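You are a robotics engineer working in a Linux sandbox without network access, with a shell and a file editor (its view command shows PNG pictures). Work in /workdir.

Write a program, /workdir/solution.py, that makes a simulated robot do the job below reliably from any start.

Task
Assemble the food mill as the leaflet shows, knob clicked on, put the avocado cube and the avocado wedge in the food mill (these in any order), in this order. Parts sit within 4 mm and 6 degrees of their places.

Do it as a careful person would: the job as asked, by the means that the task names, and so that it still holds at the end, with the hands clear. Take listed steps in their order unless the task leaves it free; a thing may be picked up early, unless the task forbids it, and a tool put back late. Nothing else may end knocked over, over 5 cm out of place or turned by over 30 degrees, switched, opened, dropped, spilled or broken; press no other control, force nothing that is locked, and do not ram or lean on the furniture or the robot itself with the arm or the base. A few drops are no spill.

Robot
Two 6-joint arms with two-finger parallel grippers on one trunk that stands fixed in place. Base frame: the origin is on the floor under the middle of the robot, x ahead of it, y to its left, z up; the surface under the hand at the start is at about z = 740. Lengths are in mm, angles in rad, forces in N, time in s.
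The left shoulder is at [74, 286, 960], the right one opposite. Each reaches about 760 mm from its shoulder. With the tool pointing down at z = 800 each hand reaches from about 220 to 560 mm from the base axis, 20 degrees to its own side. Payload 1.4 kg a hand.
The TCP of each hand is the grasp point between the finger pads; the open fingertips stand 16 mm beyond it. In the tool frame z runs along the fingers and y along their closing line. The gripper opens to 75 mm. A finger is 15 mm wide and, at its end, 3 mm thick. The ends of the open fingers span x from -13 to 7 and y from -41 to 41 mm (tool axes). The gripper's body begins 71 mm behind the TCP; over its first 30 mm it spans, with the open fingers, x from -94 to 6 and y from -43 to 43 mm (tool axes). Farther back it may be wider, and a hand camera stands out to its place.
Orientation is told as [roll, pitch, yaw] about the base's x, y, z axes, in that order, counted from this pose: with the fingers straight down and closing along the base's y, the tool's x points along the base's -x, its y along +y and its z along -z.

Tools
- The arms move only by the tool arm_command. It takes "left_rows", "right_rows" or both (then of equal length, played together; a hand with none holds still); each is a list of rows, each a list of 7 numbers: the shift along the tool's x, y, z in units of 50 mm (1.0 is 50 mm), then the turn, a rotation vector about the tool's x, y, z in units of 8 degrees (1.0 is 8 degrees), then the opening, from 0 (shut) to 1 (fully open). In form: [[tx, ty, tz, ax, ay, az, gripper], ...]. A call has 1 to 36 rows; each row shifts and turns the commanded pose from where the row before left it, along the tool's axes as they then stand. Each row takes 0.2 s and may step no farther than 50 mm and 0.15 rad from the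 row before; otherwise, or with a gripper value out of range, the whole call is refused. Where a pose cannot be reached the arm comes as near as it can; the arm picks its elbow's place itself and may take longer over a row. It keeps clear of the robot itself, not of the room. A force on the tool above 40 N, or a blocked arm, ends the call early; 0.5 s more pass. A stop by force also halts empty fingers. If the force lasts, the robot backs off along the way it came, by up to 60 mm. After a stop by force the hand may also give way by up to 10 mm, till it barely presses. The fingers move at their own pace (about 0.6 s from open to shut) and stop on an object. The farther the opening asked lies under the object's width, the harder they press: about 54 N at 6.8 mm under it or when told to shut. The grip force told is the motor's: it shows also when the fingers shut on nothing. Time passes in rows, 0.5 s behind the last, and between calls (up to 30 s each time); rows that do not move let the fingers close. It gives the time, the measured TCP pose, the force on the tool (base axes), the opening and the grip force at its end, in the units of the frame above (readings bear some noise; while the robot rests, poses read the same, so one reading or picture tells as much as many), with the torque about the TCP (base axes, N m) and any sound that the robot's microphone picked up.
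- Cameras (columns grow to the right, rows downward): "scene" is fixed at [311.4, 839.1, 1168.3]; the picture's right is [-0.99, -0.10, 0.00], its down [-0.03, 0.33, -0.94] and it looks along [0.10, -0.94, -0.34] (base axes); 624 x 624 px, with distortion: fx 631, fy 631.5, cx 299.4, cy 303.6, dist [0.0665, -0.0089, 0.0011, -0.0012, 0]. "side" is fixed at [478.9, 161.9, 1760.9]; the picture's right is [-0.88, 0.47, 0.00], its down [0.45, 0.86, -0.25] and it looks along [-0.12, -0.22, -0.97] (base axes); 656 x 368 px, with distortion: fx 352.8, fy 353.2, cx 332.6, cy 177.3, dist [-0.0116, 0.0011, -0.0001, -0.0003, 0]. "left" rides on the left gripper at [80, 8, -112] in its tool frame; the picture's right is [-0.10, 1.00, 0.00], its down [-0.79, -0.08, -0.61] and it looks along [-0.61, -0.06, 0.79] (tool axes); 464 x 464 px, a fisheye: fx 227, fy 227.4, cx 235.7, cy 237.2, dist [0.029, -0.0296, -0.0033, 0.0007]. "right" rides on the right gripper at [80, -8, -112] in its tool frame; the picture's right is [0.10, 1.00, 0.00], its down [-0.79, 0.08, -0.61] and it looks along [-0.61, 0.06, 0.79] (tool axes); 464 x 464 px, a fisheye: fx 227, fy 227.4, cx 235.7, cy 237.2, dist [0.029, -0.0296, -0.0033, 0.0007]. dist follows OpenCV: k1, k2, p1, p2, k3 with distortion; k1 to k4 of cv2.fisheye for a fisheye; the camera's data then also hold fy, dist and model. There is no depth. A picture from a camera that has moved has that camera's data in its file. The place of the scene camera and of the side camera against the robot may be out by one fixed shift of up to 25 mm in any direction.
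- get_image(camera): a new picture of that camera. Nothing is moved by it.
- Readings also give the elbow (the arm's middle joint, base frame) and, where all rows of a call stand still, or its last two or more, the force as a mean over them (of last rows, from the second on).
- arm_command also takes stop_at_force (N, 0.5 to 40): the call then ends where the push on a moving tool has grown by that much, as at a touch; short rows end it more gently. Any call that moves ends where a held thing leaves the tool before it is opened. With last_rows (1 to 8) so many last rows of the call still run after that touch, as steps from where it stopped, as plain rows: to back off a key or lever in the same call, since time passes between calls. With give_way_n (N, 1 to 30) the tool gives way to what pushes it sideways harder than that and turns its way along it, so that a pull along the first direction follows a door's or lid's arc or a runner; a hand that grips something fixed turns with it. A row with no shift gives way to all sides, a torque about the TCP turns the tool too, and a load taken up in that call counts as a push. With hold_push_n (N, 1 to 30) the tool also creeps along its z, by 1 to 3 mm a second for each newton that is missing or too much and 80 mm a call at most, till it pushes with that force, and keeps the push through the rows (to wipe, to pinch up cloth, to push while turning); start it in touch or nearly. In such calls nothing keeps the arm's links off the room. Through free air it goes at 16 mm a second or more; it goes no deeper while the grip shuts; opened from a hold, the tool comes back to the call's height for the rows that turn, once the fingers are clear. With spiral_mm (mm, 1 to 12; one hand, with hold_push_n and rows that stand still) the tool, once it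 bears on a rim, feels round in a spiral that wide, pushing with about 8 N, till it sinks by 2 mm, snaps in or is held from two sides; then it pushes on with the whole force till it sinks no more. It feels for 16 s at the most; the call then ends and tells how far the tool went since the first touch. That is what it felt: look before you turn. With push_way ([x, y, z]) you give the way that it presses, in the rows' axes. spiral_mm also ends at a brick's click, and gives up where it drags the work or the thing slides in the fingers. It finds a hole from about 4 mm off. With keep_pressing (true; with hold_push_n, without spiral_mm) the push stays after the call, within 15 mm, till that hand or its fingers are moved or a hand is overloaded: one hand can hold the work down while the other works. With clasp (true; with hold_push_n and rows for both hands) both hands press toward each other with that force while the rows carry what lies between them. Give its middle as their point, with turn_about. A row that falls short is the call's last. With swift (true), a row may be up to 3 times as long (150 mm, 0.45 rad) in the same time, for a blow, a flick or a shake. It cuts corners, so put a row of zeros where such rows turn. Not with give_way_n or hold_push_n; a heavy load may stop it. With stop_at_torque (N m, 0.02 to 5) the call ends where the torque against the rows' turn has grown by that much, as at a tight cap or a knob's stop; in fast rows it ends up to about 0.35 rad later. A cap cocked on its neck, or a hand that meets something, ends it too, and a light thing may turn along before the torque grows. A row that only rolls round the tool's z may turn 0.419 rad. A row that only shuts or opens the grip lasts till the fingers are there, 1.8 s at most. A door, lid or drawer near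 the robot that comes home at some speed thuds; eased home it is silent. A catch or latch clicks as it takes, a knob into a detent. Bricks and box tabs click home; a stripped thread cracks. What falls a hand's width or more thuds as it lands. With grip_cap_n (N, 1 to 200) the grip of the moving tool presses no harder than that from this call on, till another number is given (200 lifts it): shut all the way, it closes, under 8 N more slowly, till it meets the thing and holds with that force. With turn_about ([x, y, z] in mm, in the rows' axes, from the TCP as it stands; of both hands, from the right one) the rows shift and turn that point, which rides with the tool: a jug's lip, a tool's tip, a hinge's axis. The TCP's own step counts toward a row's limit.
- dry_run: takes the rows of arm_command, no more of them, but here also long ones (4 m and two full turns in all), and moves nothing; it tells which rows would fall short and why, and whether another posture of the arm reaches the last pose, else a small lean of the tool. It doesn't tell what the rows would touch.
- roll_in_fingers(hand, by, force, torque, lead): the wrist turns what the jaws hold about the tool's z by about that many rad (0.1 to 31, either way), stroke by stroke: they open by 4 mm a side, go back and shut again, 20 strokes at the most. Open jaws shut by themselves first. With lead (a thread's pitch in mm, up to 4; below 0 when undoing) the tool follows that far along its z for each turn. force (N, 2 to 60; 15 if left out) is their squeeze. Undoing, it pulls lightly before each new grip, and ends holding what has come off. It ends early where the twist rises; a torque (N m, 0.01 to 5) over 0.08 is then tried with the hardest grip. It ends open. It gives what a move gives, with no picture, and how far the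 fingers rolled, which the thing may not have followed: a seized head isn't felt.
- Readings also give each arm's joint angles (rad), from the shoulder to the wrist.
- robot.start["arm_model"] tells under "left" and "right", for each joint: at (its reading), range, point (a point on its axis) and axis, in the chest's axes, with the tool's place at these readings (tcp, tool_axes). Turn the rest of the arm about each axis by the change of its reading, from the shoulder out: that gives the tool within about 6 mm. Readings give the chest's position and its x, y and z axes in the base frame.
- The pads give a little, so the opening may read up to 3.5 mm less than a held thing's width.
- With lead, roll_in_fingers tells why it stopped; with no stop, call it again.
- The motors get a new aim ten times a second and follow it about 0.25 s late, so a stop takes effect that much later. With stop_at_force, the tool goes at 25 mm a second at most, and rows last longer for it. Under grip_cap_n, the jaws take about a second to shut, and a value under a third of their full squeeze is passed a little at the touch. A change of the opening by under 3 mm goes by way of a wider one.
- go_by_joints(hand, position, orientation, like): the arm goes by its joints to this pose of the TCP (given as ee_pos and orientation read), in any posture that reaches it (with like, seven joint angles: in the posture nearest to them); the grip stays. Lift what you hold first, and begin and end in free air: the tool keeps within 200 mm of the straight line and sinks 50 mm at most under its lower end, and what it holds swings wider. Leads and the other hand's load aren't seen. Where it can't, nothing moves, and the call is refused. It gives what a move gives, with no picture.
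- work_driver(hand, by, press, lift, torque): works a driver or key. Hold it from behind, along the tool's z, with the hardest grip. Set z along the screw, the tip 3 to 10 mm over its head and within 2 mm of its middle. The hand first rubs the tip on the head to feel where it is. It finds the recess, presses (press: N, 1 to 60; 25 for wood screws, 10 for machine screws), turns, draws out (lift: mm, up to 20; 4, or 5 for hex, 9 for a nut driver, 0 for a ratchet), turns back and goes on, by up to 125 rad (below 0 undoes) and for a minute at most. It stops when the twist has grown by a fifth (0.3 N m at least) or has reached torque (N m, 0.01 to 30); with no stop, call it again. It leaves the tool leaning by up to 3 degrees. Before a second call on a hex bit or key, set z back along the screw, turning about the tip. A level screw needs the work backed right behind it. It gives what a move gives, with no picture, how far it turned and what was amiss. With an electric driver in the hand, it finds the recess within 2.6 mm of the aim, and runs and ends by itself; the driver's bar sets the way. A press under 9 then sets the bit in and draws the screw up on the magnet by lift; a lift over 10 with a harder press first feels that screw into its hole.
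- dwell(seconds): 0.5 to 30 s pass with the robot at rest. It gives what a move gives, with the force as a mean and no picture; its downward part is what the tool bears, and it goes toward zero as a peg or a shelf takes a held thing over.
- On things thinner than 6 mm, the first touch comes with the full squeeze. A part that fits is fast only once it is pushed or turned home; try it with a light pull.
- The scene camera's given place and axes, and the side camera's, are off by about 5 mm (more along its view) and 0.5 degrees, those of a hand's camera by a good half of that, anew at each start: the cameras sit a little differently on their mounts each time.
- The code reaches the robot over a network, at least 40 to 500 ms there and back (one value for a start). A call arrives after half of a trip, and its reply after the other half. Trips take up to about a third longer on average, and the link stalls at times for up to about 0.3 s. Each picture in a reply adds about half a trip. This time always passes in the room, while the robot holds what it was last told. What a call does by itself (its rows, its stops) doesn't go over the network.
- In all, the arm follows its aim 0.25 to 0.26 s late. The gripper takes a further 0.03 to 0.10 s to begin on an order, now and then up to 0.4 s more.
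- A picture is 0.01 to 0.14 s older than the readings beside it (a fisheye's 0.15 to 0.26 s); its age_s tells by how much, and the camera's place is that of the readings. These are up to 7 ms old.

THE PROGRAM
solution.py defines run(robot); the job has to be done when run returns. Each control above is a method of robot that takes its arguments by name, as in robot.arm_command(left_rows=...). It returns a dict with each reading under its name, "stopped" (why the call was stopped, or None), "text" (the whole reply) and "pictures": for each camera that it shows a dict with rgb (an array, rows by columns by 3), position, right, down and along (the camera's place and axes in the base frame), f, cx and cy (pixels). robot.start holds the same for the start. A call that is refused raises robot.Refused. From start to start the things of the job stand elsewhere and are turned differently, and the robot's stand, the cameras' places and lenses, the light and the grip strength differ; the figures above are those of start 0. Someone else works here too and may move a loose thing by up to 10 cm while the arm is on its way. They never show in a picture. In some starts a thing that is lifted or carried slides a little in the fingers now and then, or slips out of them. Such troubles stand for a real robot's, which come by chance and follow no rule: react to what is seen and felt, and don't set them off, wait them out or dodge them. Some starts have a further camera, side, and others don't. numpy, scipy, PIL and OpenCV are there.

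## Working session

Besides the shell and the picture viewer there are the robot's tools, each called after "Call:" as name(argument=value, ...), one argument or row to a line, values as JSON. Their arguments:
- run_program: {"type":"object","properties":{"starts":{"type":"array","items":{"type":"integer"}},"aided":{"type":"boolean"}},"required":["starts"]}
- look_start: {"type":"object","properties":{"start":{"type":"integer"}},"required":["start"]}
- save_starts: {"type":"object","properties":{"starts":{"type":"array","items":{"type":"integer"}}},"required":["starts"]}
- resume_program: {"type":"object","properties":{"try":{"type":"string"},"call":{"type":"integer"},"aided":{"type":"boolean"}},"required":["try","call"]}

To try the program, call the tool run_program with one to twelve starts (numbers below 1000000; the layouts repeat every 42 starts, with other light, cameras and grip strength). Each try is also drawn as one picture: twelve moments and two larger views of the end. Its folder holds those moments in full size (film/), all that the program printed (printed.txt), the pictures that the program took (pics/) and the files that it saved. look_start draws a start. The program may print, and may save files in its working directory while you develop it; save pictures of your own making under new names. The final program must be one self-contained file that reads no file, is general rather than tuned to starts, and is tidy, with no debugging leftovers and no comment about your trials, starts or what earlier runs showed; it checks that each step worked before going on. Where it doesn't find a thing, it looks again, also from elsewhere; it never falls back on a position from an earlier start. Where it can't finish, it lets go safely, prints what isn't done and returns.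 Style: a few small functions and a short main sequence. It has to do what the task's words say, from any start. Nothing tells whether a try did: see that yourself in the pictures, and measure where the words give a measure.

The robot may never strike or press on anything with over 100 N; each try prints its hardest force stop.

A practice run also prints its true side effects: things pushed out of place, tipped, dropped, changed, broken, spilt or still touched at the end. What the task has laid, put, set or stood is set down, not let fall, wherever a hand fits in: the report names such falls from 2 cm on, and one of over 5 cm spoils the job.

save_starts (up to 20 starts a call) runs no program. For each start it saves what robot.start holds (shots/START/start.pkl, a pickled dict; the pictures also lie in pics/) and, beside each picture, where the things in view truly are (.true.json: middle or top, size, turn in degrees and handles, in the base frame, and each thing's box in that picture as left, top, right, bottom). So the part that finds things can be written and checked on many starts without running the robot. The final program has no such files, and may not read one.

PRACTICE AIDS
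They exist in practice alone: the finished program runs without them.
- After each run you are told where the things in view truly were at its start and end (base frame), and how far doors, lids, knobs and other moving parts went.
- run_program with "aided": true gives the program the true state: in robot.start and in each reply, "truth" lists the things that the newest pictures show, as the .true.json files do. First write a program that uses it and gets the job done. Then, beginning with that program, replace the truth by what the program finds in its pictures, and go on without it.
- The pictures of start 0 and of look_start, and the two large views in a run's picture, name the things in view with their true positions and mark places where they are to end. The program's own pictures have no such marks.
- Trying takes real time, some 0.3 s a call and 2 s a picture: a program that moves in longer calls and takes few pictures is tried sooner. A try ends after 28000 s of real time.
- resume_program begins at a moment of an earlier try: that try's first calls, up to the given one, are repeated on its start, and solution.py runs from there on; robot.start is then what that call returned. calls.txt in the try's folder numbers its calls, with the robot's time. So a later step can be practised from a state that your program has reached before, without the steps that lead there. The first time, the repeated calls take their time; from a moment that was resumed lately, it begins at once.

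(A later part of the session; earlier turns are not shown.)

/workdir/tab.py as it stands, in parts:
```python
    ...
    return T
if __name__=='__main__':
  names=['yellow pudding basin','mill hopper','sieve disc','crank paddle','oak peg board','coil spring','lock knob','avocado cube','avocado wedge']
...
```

```bash
cd /workdir; cat > lib.py <<'E'
import numpy as np, pickle, cv2
from scipy.spatial.transform import Rotation as Rot
DOWN=np.diag([-1.,1,-1])
def ori(rpy): return Rot.from_euler('xyz',rpy).as_matrix()@DOWN
def rv(v): return Rot.from_rotvec(v).as_matrix()
def tool(head,pitch=0,lean=0):
    return Rot.from_euler('ZYX',[head,-pitch,lean],degrees=True).as_matrix()@DOWN
def rows(p0,R0,p1,R1,g,step=30,turn=0.12):
    w=Rot.from_matrix(R0.T@R1).as_rotvec()
    n=int(max(1,np.ceil(np.linalg.norm(p1-p0)/step),np.ceil(np.linalg.norm(w)/turn)))
    out=[];R=R0
    for i in range(n):
        out.append([float(x) for x in (*(R.T@(p1-p0)/n/50),*(w/n/np.radians(8)),g)]); R=R@rv(w/n)
    return out
def fk(m,q):
    R=np.eye(3);t=np.zeros(3)
    for i in (0,1,3,4,5,6):
        a=np.array(m['axis'][i]);a=a/np.linalg.norm(a);p=np.array(m['point'][i]);Q=rv(a*(q[i]-m['at'][i]))
        t=t+R@(p-Q@p);R=R@Q
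    return R@np.array(m['tcp'])+t+[0,0,960],R@np.array(m['tool_axes']).T
class Dev:
    def __init__(s,robot):
        s.r=robot;s.last=robot.start;s.log=[];s.g={'left':1,'right':1}
    def pose(s,h): return np.array(s.last[h+'_ee_pos']),ori(s.last[h+'_orientation'])
    def send(s,h,rs,**k):
        for i in range(0,len(rs),36):
            s.last=s.r.arm_command(**{h+'_rows':rs[i:i+36]},**k)
            if s.last['stopped']: print('STOP',s.last['stopped']);break
    def go(s,h,p,R,n=1,**k):
        for i in range(n):
            s.send(h,rows(*s.pose(h),np.array(p,float),R,s.g[h])+[[0,0,0,0,0,0,s.g[h]]],**k)
    def grip(s,h,g,**k):
        s.g[h]=g;s.send(h,[[0,0,0,0,0,0,g]]*4,**k)
    def snap(s,cam,tag=''):
        r=s.r.get_image(camera=cam)
        s.log.append(dict(tag=tag,cam=cam,pic=r['pictures'][cam],read={k:v for k,v in s.last.items() if k not in('pictures','truth','text')},truth=r.get('truth')))
        return r['pictures'][cam]
    def save(s): pickle.dump(dict(log=s.log,start=s.r.start),open('log.pkl','wb'))
E
cat > solution.py <<'E'
import sys; sys.path.insert(0,'/workdir')
from lib import *
def run(robot):
    d=Dev(robot)
    T={t['name']:np.array(t.get('centre',t.get('top'))) for t in robot.start['truth']}
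    d.snap('right','start'); d.snap('left','start')
    for g in (0.5,0,1):
        d.grip('right',g); d.snap('right','g%s'%g)
    def shot(h,p,hd,pt,tag):
        d.go(h,p,tool(hd,pt),2); print(tag,np.round(d.pose(h)[0]-p,1),d.last[h+'_orientation'],np.round(fk(robot.start['arm_model'][h],d.last[h+'_joint angles'])[0]-d.pose(h)[0],1)); d.snap(h,tag)
    d.go('left',[300,250,1000],tool(0))
    P=T['crank paddle']
    for off,hd,pt in (([0,0,120],0,0),([-60,0,90],0,0),([-50,-50,90],45,20),([-50,50,90],-45,20),([-90,0,20],0,45),([-70,0,90],0,20),([0,-60,95],80,20),([0,60,100],-60,10)):
        shot('right',P+off,hd,pt,'paddle')
    P=T['sieve disc']
    for off,hd,pt in (([-30,10,110],20,25),([0,10,90],20,35)):
        shot('right',P+off,hd,pt,'disc')
    d.go('right',[300,-200,930],tool(0))
    P=T['lock knob']
    for off,hd,pt in (([0,0,120],0,0),([0,0,50],0,0),([0,0,50],60,0),([0,0,60],0,25)):
        shot('right',P+off,hd,pt,'knob')
    P=T['coil spring']
    for off,hd,pt in (([0,0,120],0,0),([0,0,50],0,0),([0,0,50],60,0),([0,0,70],0,25)):
        shot('right',P+off,hd,pt,'spring')
    d.go('right',[300,-250,1000],tool(0))
    P=T['mill hopper']
    for off,hd,pt in (([0,0,180],0,0),([0,0,100],0,0),([30,0,100],-60,0),([-80,0,80],0,30),([-120,0,40],0,45),([-60,60,100],-40,30)):
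        shot('left',P+off,hd,pt,'hopper')
    P=T['yellow pudding basin']
    for off,hd,pt in (([-50,30,180],0,10),([0,0,100],-30,10),([-80,50,80],-30,35)):
        shot('left',P+off,hd,pt,'basin')
    d.save()
E
cat > sheet.py <<'E'
import pickle,sys,cv2,numpy as np
def sheet(ims,cols=4,out='v/a.png',scale=1):
    ims=[cv2.resize(i,None,fx=scale,fy=scale,interpolation=cv2.INTER_CUBIC) if scale!=1 else i for i in ims]
    h=max(i.shape[0] for i in ims);w=max(i.shape[1] for i in ims)
    ims=[np.pad(i,((0,h-i.shape[0]),(0,w-i.shape[1]),(0,0))) for i in ims]
    while len(ims)%cols: ims.append(np.zeros_like(ims[0]))
    cv2.imwrite(out,np.vstack([np.hstack(ims[i:i+cols]) for i in range(0,len(ims),cols)])[...,::-1])
def lab(i,t):
    i=np.ascontiguousarray(i).copy();cv2.putText(i,str(t),(3,14),0,0.5,(0,255,255),1);return i
if __name__=='__main__':
    L=pickle.load(open(sys.argv[1]+'/log.pkl','rb'))['log']
    idx=eval(sys.argv[2]); c=eval(sys.argv[3]) if len(sys.argv)>3 else (0,464,0,464); sc=float(sys.argv[4]) if len(sys.argv)>4 else 1
    ims=[lab(cv2.resize(L[i]['pic']['rgb'][c[0]:c[1],c[2]:c[3]],None,fx=sc,fy=sc,interpolation=cv2.INTER_CUBIC),f"{i} {L[i]['tag']}") for i in idx]
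    sheet(ims,cols=int(sys.argv[5]) if len(sys.argv)>5 else 4)
E
```

```text
(no output)
```

Call:
run_program(
  starts=[2],
  aided=true,
)

```text
start 2: the program ran to its end; ended at 107 s after 92 calls; force stops 0; side effects: none; picture: runs/005_start2/film.png
truly, at the start (base frame, mm): yellow pudding basin middle [491.0, 20.0, 776.0], turned -92.0 degrees; mill hopper middle [432.0, 249.0, 774.0], turned 108.0 degrees; sieve disc middle [580.0, -140.0, 793.0], turned -90.0 degrees; crank paddle middle [461.0, -186.0, 800.0], turned 5.0 degrees; coil spring middle [267.0, -219.0, 754.0], turned 11.0 degrees; lock knob middle [257.0, -138.0, 749.0], turned 74.0 degrees; avocado cube middle [325.0, -273.0, 756.0], turned 120.0 degrees; food mill top [444.0, 213.0, 765.0], turned 18.0 degrees; avocado wedge middle [291.0, -226.0, 756.0], turned 132.0 degrees; blue tasting dish middle [308.0, -250.0, 744.0], turned 126.0 degrees; oak peg board middle [453.0, -214.0, 757.0], turned -85.0 degrees; condensed milk tin middle [347.0, -375.0, 773.0], turned -90.0 degrees; sprinkles jar middle [432.0, -375.0, 777.0], turned -90.0 degrees; chocolate tub middle [557.0, -297.0, 767.0], turned -90.0 degrees; vanilla bottle middle [510.0, -383.0, 781.0], turned -90.0 degrees; wafer box middle [590.0, -383.0, 780.0], turned -90.0 degrees
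truly, at the end (base frame, mm): yellow pudding basin middle [491.0, 20.0, 776.0], turned -92.0 degrees; mill hopper middle [432.0, 249.0, 774.0], turned 108.0 degrees; sieve disc middle [580.0, -140.0, 793.0], turned -90.0 degrees; crank paddle middle [461.0, -186.0, 800.0], turned 5.0 degrees; coil spring middle [267.0, -219.0, 754.0], turned 11.0 degrees; lock knob middle [326.0, -134.0, 749.0], turned 79.0 degrees; avocado cube middle [325.0, -273.0, 756.0], turned 120.0 degrees; food mill top [444.0, 213.0, 765.0], turned 18.0 degrees; avocado wedge middle [291.0, -226.0, 756.0], turned 132.0 degrees; blue tasting dish middle [308.0, -250.0, 744.0], turned 126.0 degrees; condensed milk tin middle [347.0, -375.0, 773.0], turned -90.0 degrees; sprinkles jar middle [432.0, -375.0, 777.0], turned -90.0 degrees; oak peg board middle [453.0, -214.0, 757.0], turned -85.0 degrees; vanilla bottle middle [510.0, -383.0, 781.0], turned -90.0 degrees; chocolate tub middle [557.0, -297.0, 767.0], turned -90.0 degrees; brown carton left bottom flap middle [360.0, -515.0, 748.0], turned to 0.0 degrees (shut 90.0, open 0.0)
truly, parts that move: brown carton left bottom flap turns from 90 (shut) to 0 (open) degrees: 0 at the start, 0 to 0 on the way, 0 at the end
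paddle [1.7 0.1 0.6] [0.0, -0.006, -0.002] [0.3 0.  0. ]
paddle [-0.3  0.  -0.8] [0.0, 0.0, 0.0] [ 0.1 -0.1 -0.2]
paddle [-1.2 -0.8  0.1] [0.002, -0.353, 0.784] [-0.1  0.  -0.1]
paddle [ 0.6  1.3 -0.3] [0.002, -0.349, -0.787] [-0.   0.4  0.2]
paddle [-0.4 -0.3 -0.2] [-0.003, -0.782, 0.003] [-0.5 -0.6  0. ]
paddle [-0.3 -0.9 -0.2] [0.002, -0.353, 0.002] [-0.1  0.1 -0.1]
paddle [ 1.1 -0.7 -0.2] [0.0, -0.351, 1.398] [-0.1 -0.3 -0.3]
paddle [0.1 0.2 1.6] [0.005, -0.171, -1.052] [ 0.2 -0.2  0.1]
disc [ 0.  -1.1 -1.6] [-0.003, -0.433, 0.353] [-0.   0.  -0.3]
disc [0.9 1.1 0. ] [0.003, -0.609, 0.347] [ 0.1 -0.4  0. ]
knob [-0.8  0.2  0.1] [0.002, 0.0, 0.002] [-0.2 -0.1  0. ]
knob [-0.8  0.  -1. ] [-0.001, 0.004, -0.003] [ 0.1 -0.2 -0.1]
knob [-0.3  0.  -1.3] [0.0, 0.004, 1.051] [ 0.2 -0.2  0.2]
knob [-0.6  0.2  0.7] [0.002, -0.438, 0.001] [0.3 0.2 0.2]
spring [-0.2  0.3  0.5] [0.005, 0.004, 0.005] [-0.1 -0.1  0.1]
spring [-2.6 -1.2 -1.2] [-0.002, 0.01, 0.001] [ 0.1 -0.1 -0.1]
spring [1.4 0.3 0.8] [-0.009, -0.005, 1.049] [0.3 0.1 0. ]
spring [ 0.3  0.2 -1.1] [-0.002, -0.438, -0.005] [-0.1  0.3  0.3]
hopper [0.6 0.8 0. ] [-0.004, 0.0, -0.004] [-0.3 -0.1  0.5]
hopper [-1.4  0.3 -0.8] [-0.002, 0.006, 0.0] [-0.3  0.2 -0. ]
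hopper [ 0.8 -0.8  0.9] [0.003, 0.0, -1.047] [ 0.1  0.4 -0.1]
hopper [-1.1 -0.7 -0.5] [-0.001, -0.522, 0.002] [-0.1  0.   0.2]
hopper [11.1 -0.7 11.2] [0.004, -0.724, -0.004] [-0.4  0.3 -0.5]
hopper [ 0.3  0.8 -0.1] [0.002, -0.525, -0.7] [-0.3  0.3  0.3]
basin [ 1.6 -1.   0.3] [0.0, -0.181, 0.004] [0.2 0.2 0.2]
basin [-2.3  2.8  7.8] [0.005, -0.192, -0.464] [0.3 0.6 0.3]
basin [ 0.  -2.  -1.9] [-0.01, -0.604, -0.518] [-0.1 -0.1 -0.1]
```

```bash
cd /workdir; python3 sheet.py runs/005_start2 "[2,3,5,6,7,8,9,10,11,12,13,14]" "(40,340,82,382)" 1.55 4
```

```text
(no output)
```

View /workdir/v/a.png

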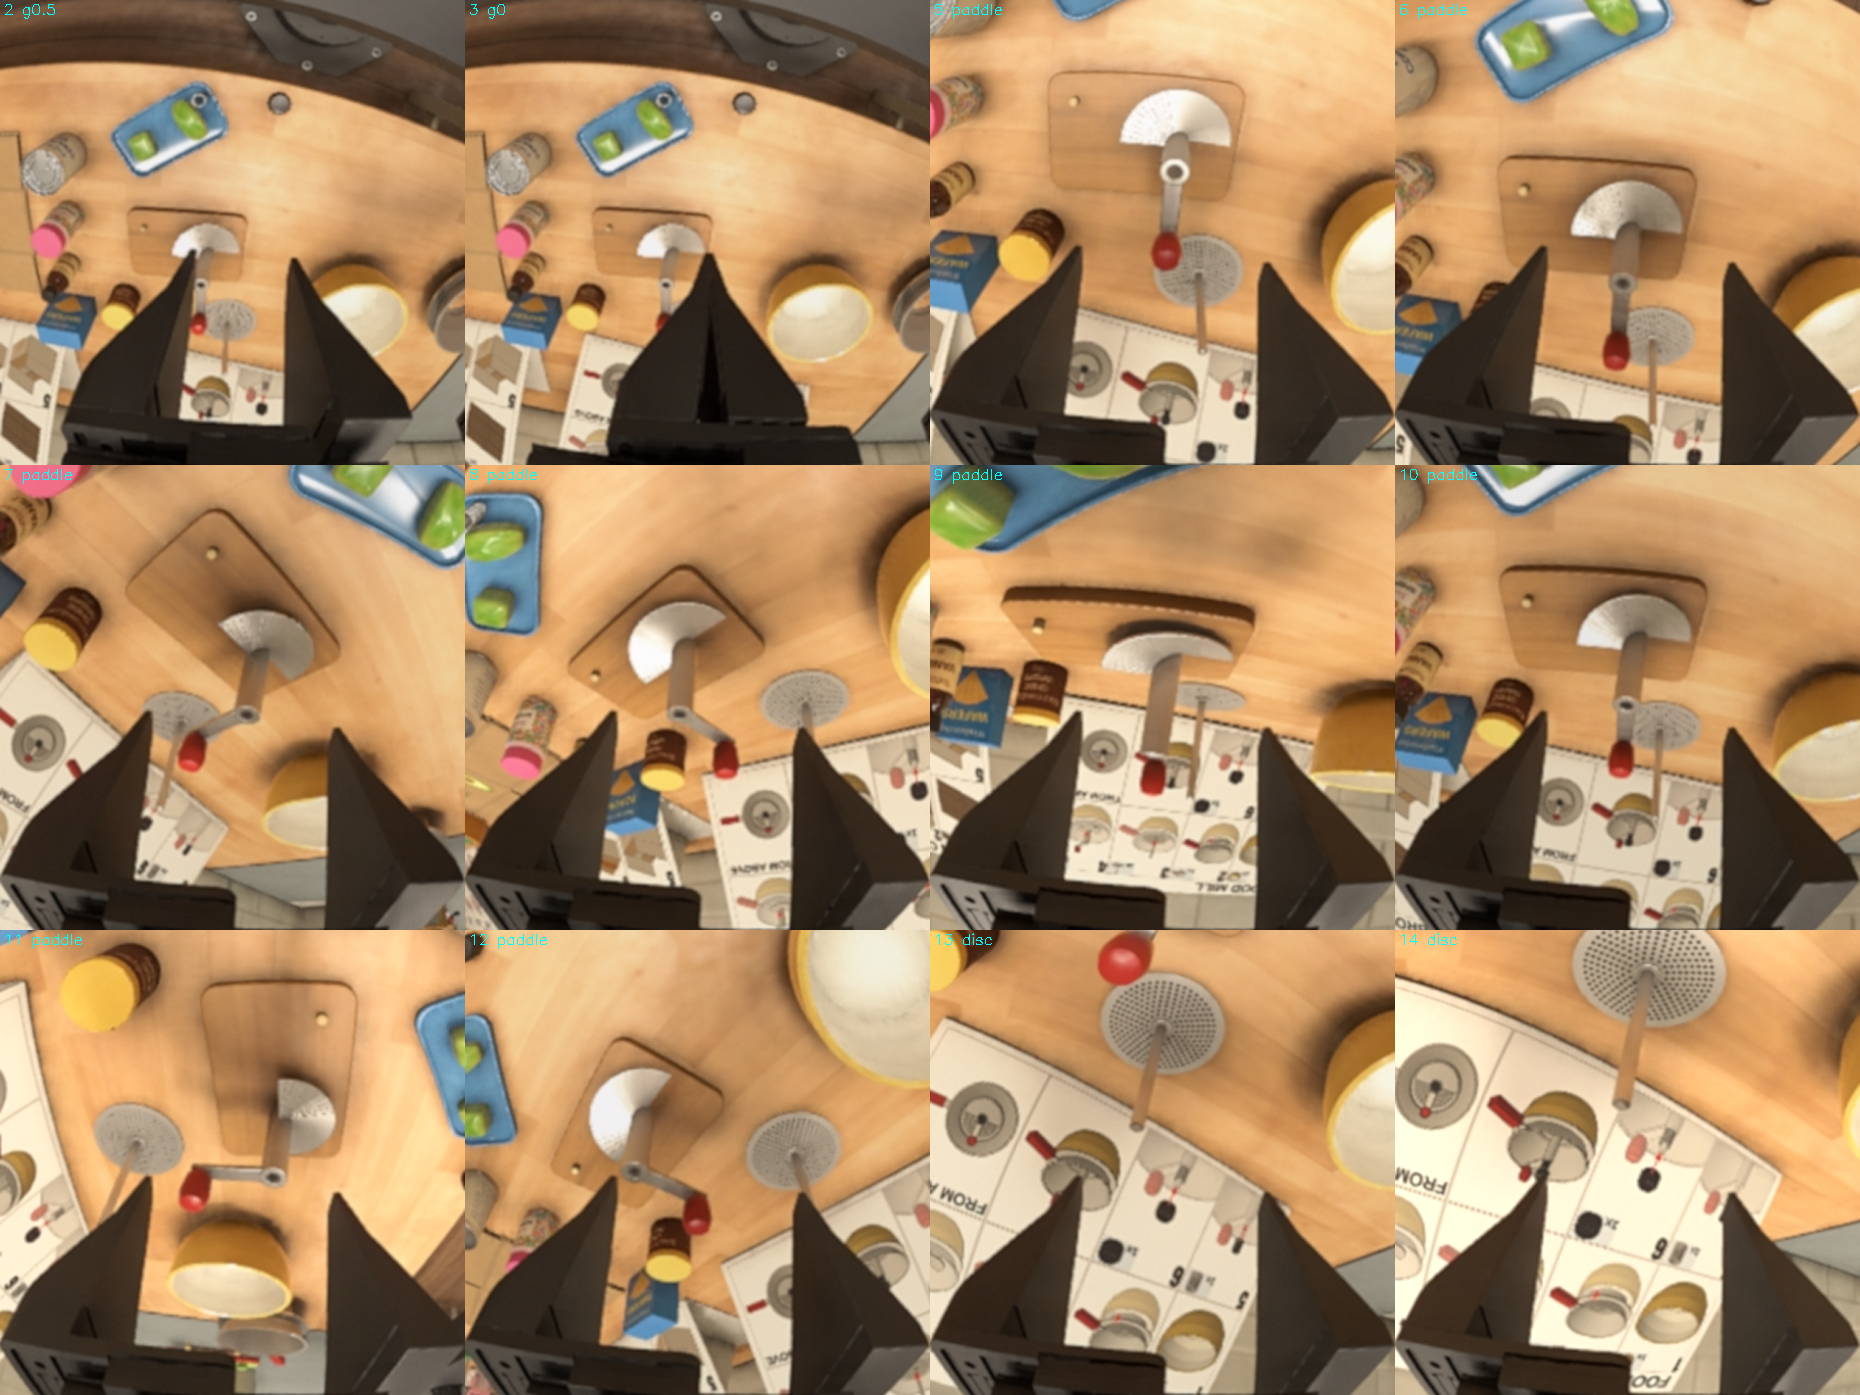

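```bash
cd /workdir; python3 sheet.py runs/005_start2 "[15,16,19,20,22,23,24,25,26,27,28,31]" "(20,320,82,382)" 1.55 4
```

```text
(no output)
```

View /workdir/v/a.png

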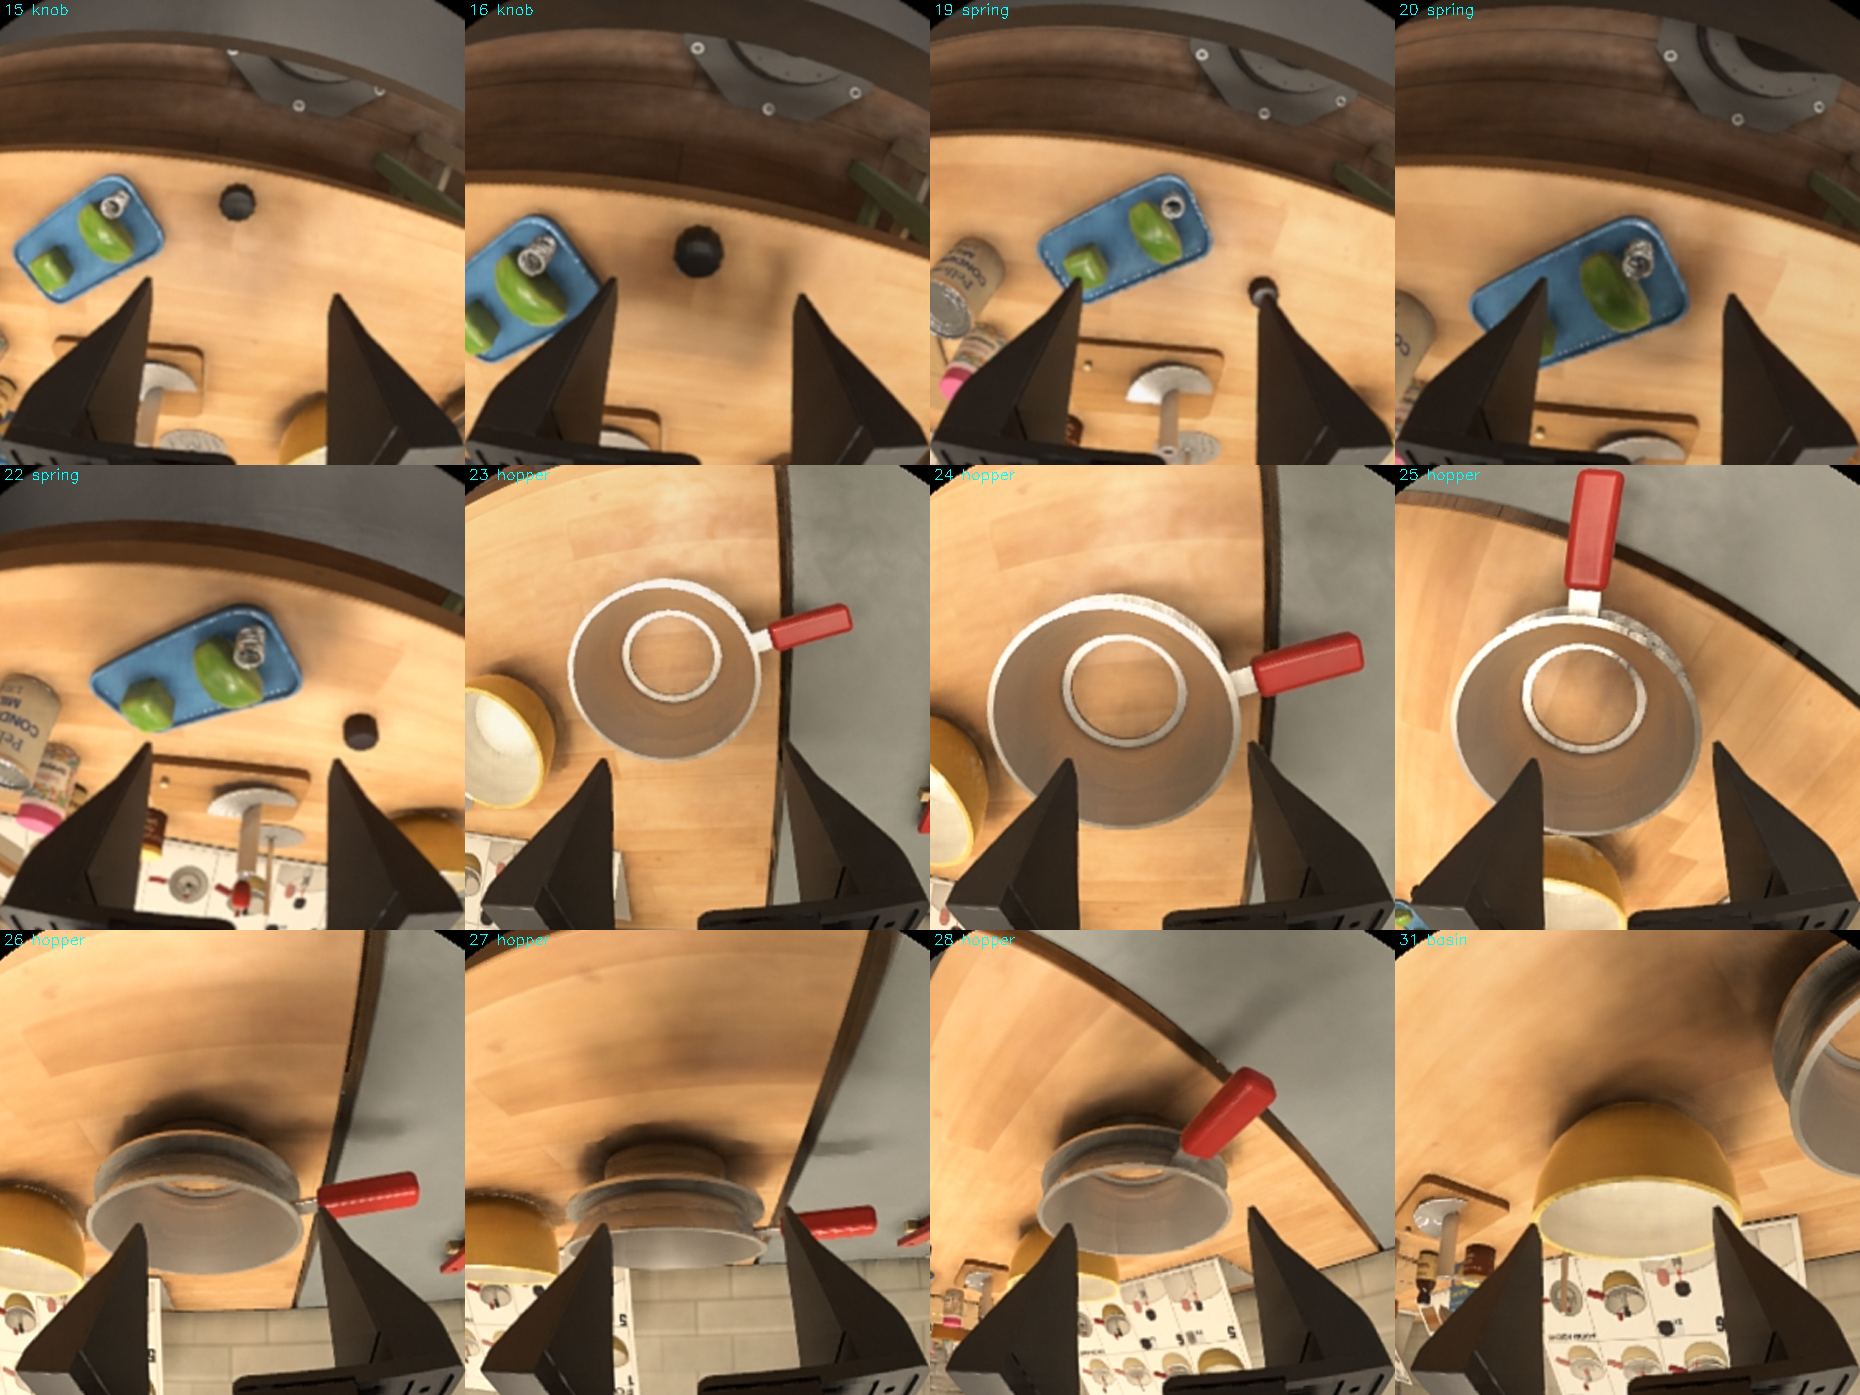

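```bash
cd /workdir; cat > cam.py <<'E'
import numpy as np, cv2
from scipy.spatial.transform import Rotation as Rot
def camR(pic):
    R=np.array([pic['right'],pic['down'],pic['along']]).T
    u,_,v=np.linalg.svd(R);return u@v
def proj_c(pic,X):
    k=pic['dist']
    if pic['model']=='fisheye':
        r=np.hypot(X[...,0],X[...,1])+1e-9;th=np.arctan2(r,X[...,2]);t2=th*th
        s=th*(1+t2*(k[0]+t2*(k[1]+t2*(k[2]+t2*k[3]))))/r
        x,y=X[...,0]*s,X[...,1]*s
    else:
        z=np.maximum(X[...,2],1e-3);a,b=X[...,0]/z,X[...,1]/z;r2=a*a+b*b;s=1+r2*(k[0]+r2*(k[1]+r2*k[4]))
        x=a*s+2*k[2]*a*b+k[3]*(r2+2*a*a);y=b*s+k[2]*(r2+2*b*b)+2*k[3]*a*b
    return np.stack([x*pic['f']+pic['cx'],y*pic['fy']+pic['cy']],-1)
def ray_c(pic,uv):
    uv=np.asarray(uv,float);k=pic['dist']
    x=(uv[...,0]-pic['cx'])/pic['f'];y=(uv[...,1]-pic['cy'])/pic['fy']
    if pic['model']=='fisheye':
        d=np.hypot(x,y)+1e-9;th=d.copy()
        for _ in range(10):
            t2=th*th;th=np.minimum(d/(1+t2*(k[0]+t2*(k[1]+t2*(k[2]+t2*k[3])))),1.4)
        return np.stack([x/d*np.sin(th),y/d*np.sin(th),np.cos(th)],-1)
    a,b=x.copy(),y.copy()
    for _ in range(10):
        r2=a*a+b*b;s=1+r2*(k[0]+r2*(k[1]+r2*k[4]))
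        a,b=(x-2*k[2]*a*b-k[3]*(r2+2*a*a))/s,(y-k[2]*(r2+2*b*b)-2*k[3]*a*b)/s
    v=np.stack([a,b,np.ones_like(a)],-1);return v/np.linalg.norm(v,axis=-1,keepdims=True)
def proj(pic,X,pose=None):
    p,R=pose or (pic['position'],camR(pic));return proj_c(pic,(np.asarray(X,float)-p)@R)
def ortho(pic,x0,x1,y0,y1,z=740,res=1,pose=None,img=None):
    xs=np.arange(x1,x0,-res);ys=np.arange(y1,y0,-res)
    X=np.stack([*np.meshgrid(xs,ys,indexing='ij'),np.full((len(xs),len(ys)),z)],-1)
    uv=proj(pic,X,pose).astype(np.float32)
    return cv2.remap(pic['rgb'] if img is None else img,uv[...,0],uv[...,1],cv2.INTER_CUBIC)
E
python3 -c "
from cam import *
from sheet import *
L=pickle.load(open('runs/005_start2/log.pkl','rb'))['log']
ims=[]
for i in (0,1,5,11,13,23,26,29):
    o=ortho(L[i]['pic'],200,700,-450,450,res=1.0).copy()
    for t in L[0]['truth']+L[1]['truth']:
        if 'centre' in t: cv2.circle(o,(int(450-t['centre'][1]),int(700-t['centre'][0])),3,(0,0,255),-1)
    ims.append(lab(o,i))
sheet(ims,2)
"
```

```text
(no output)
```

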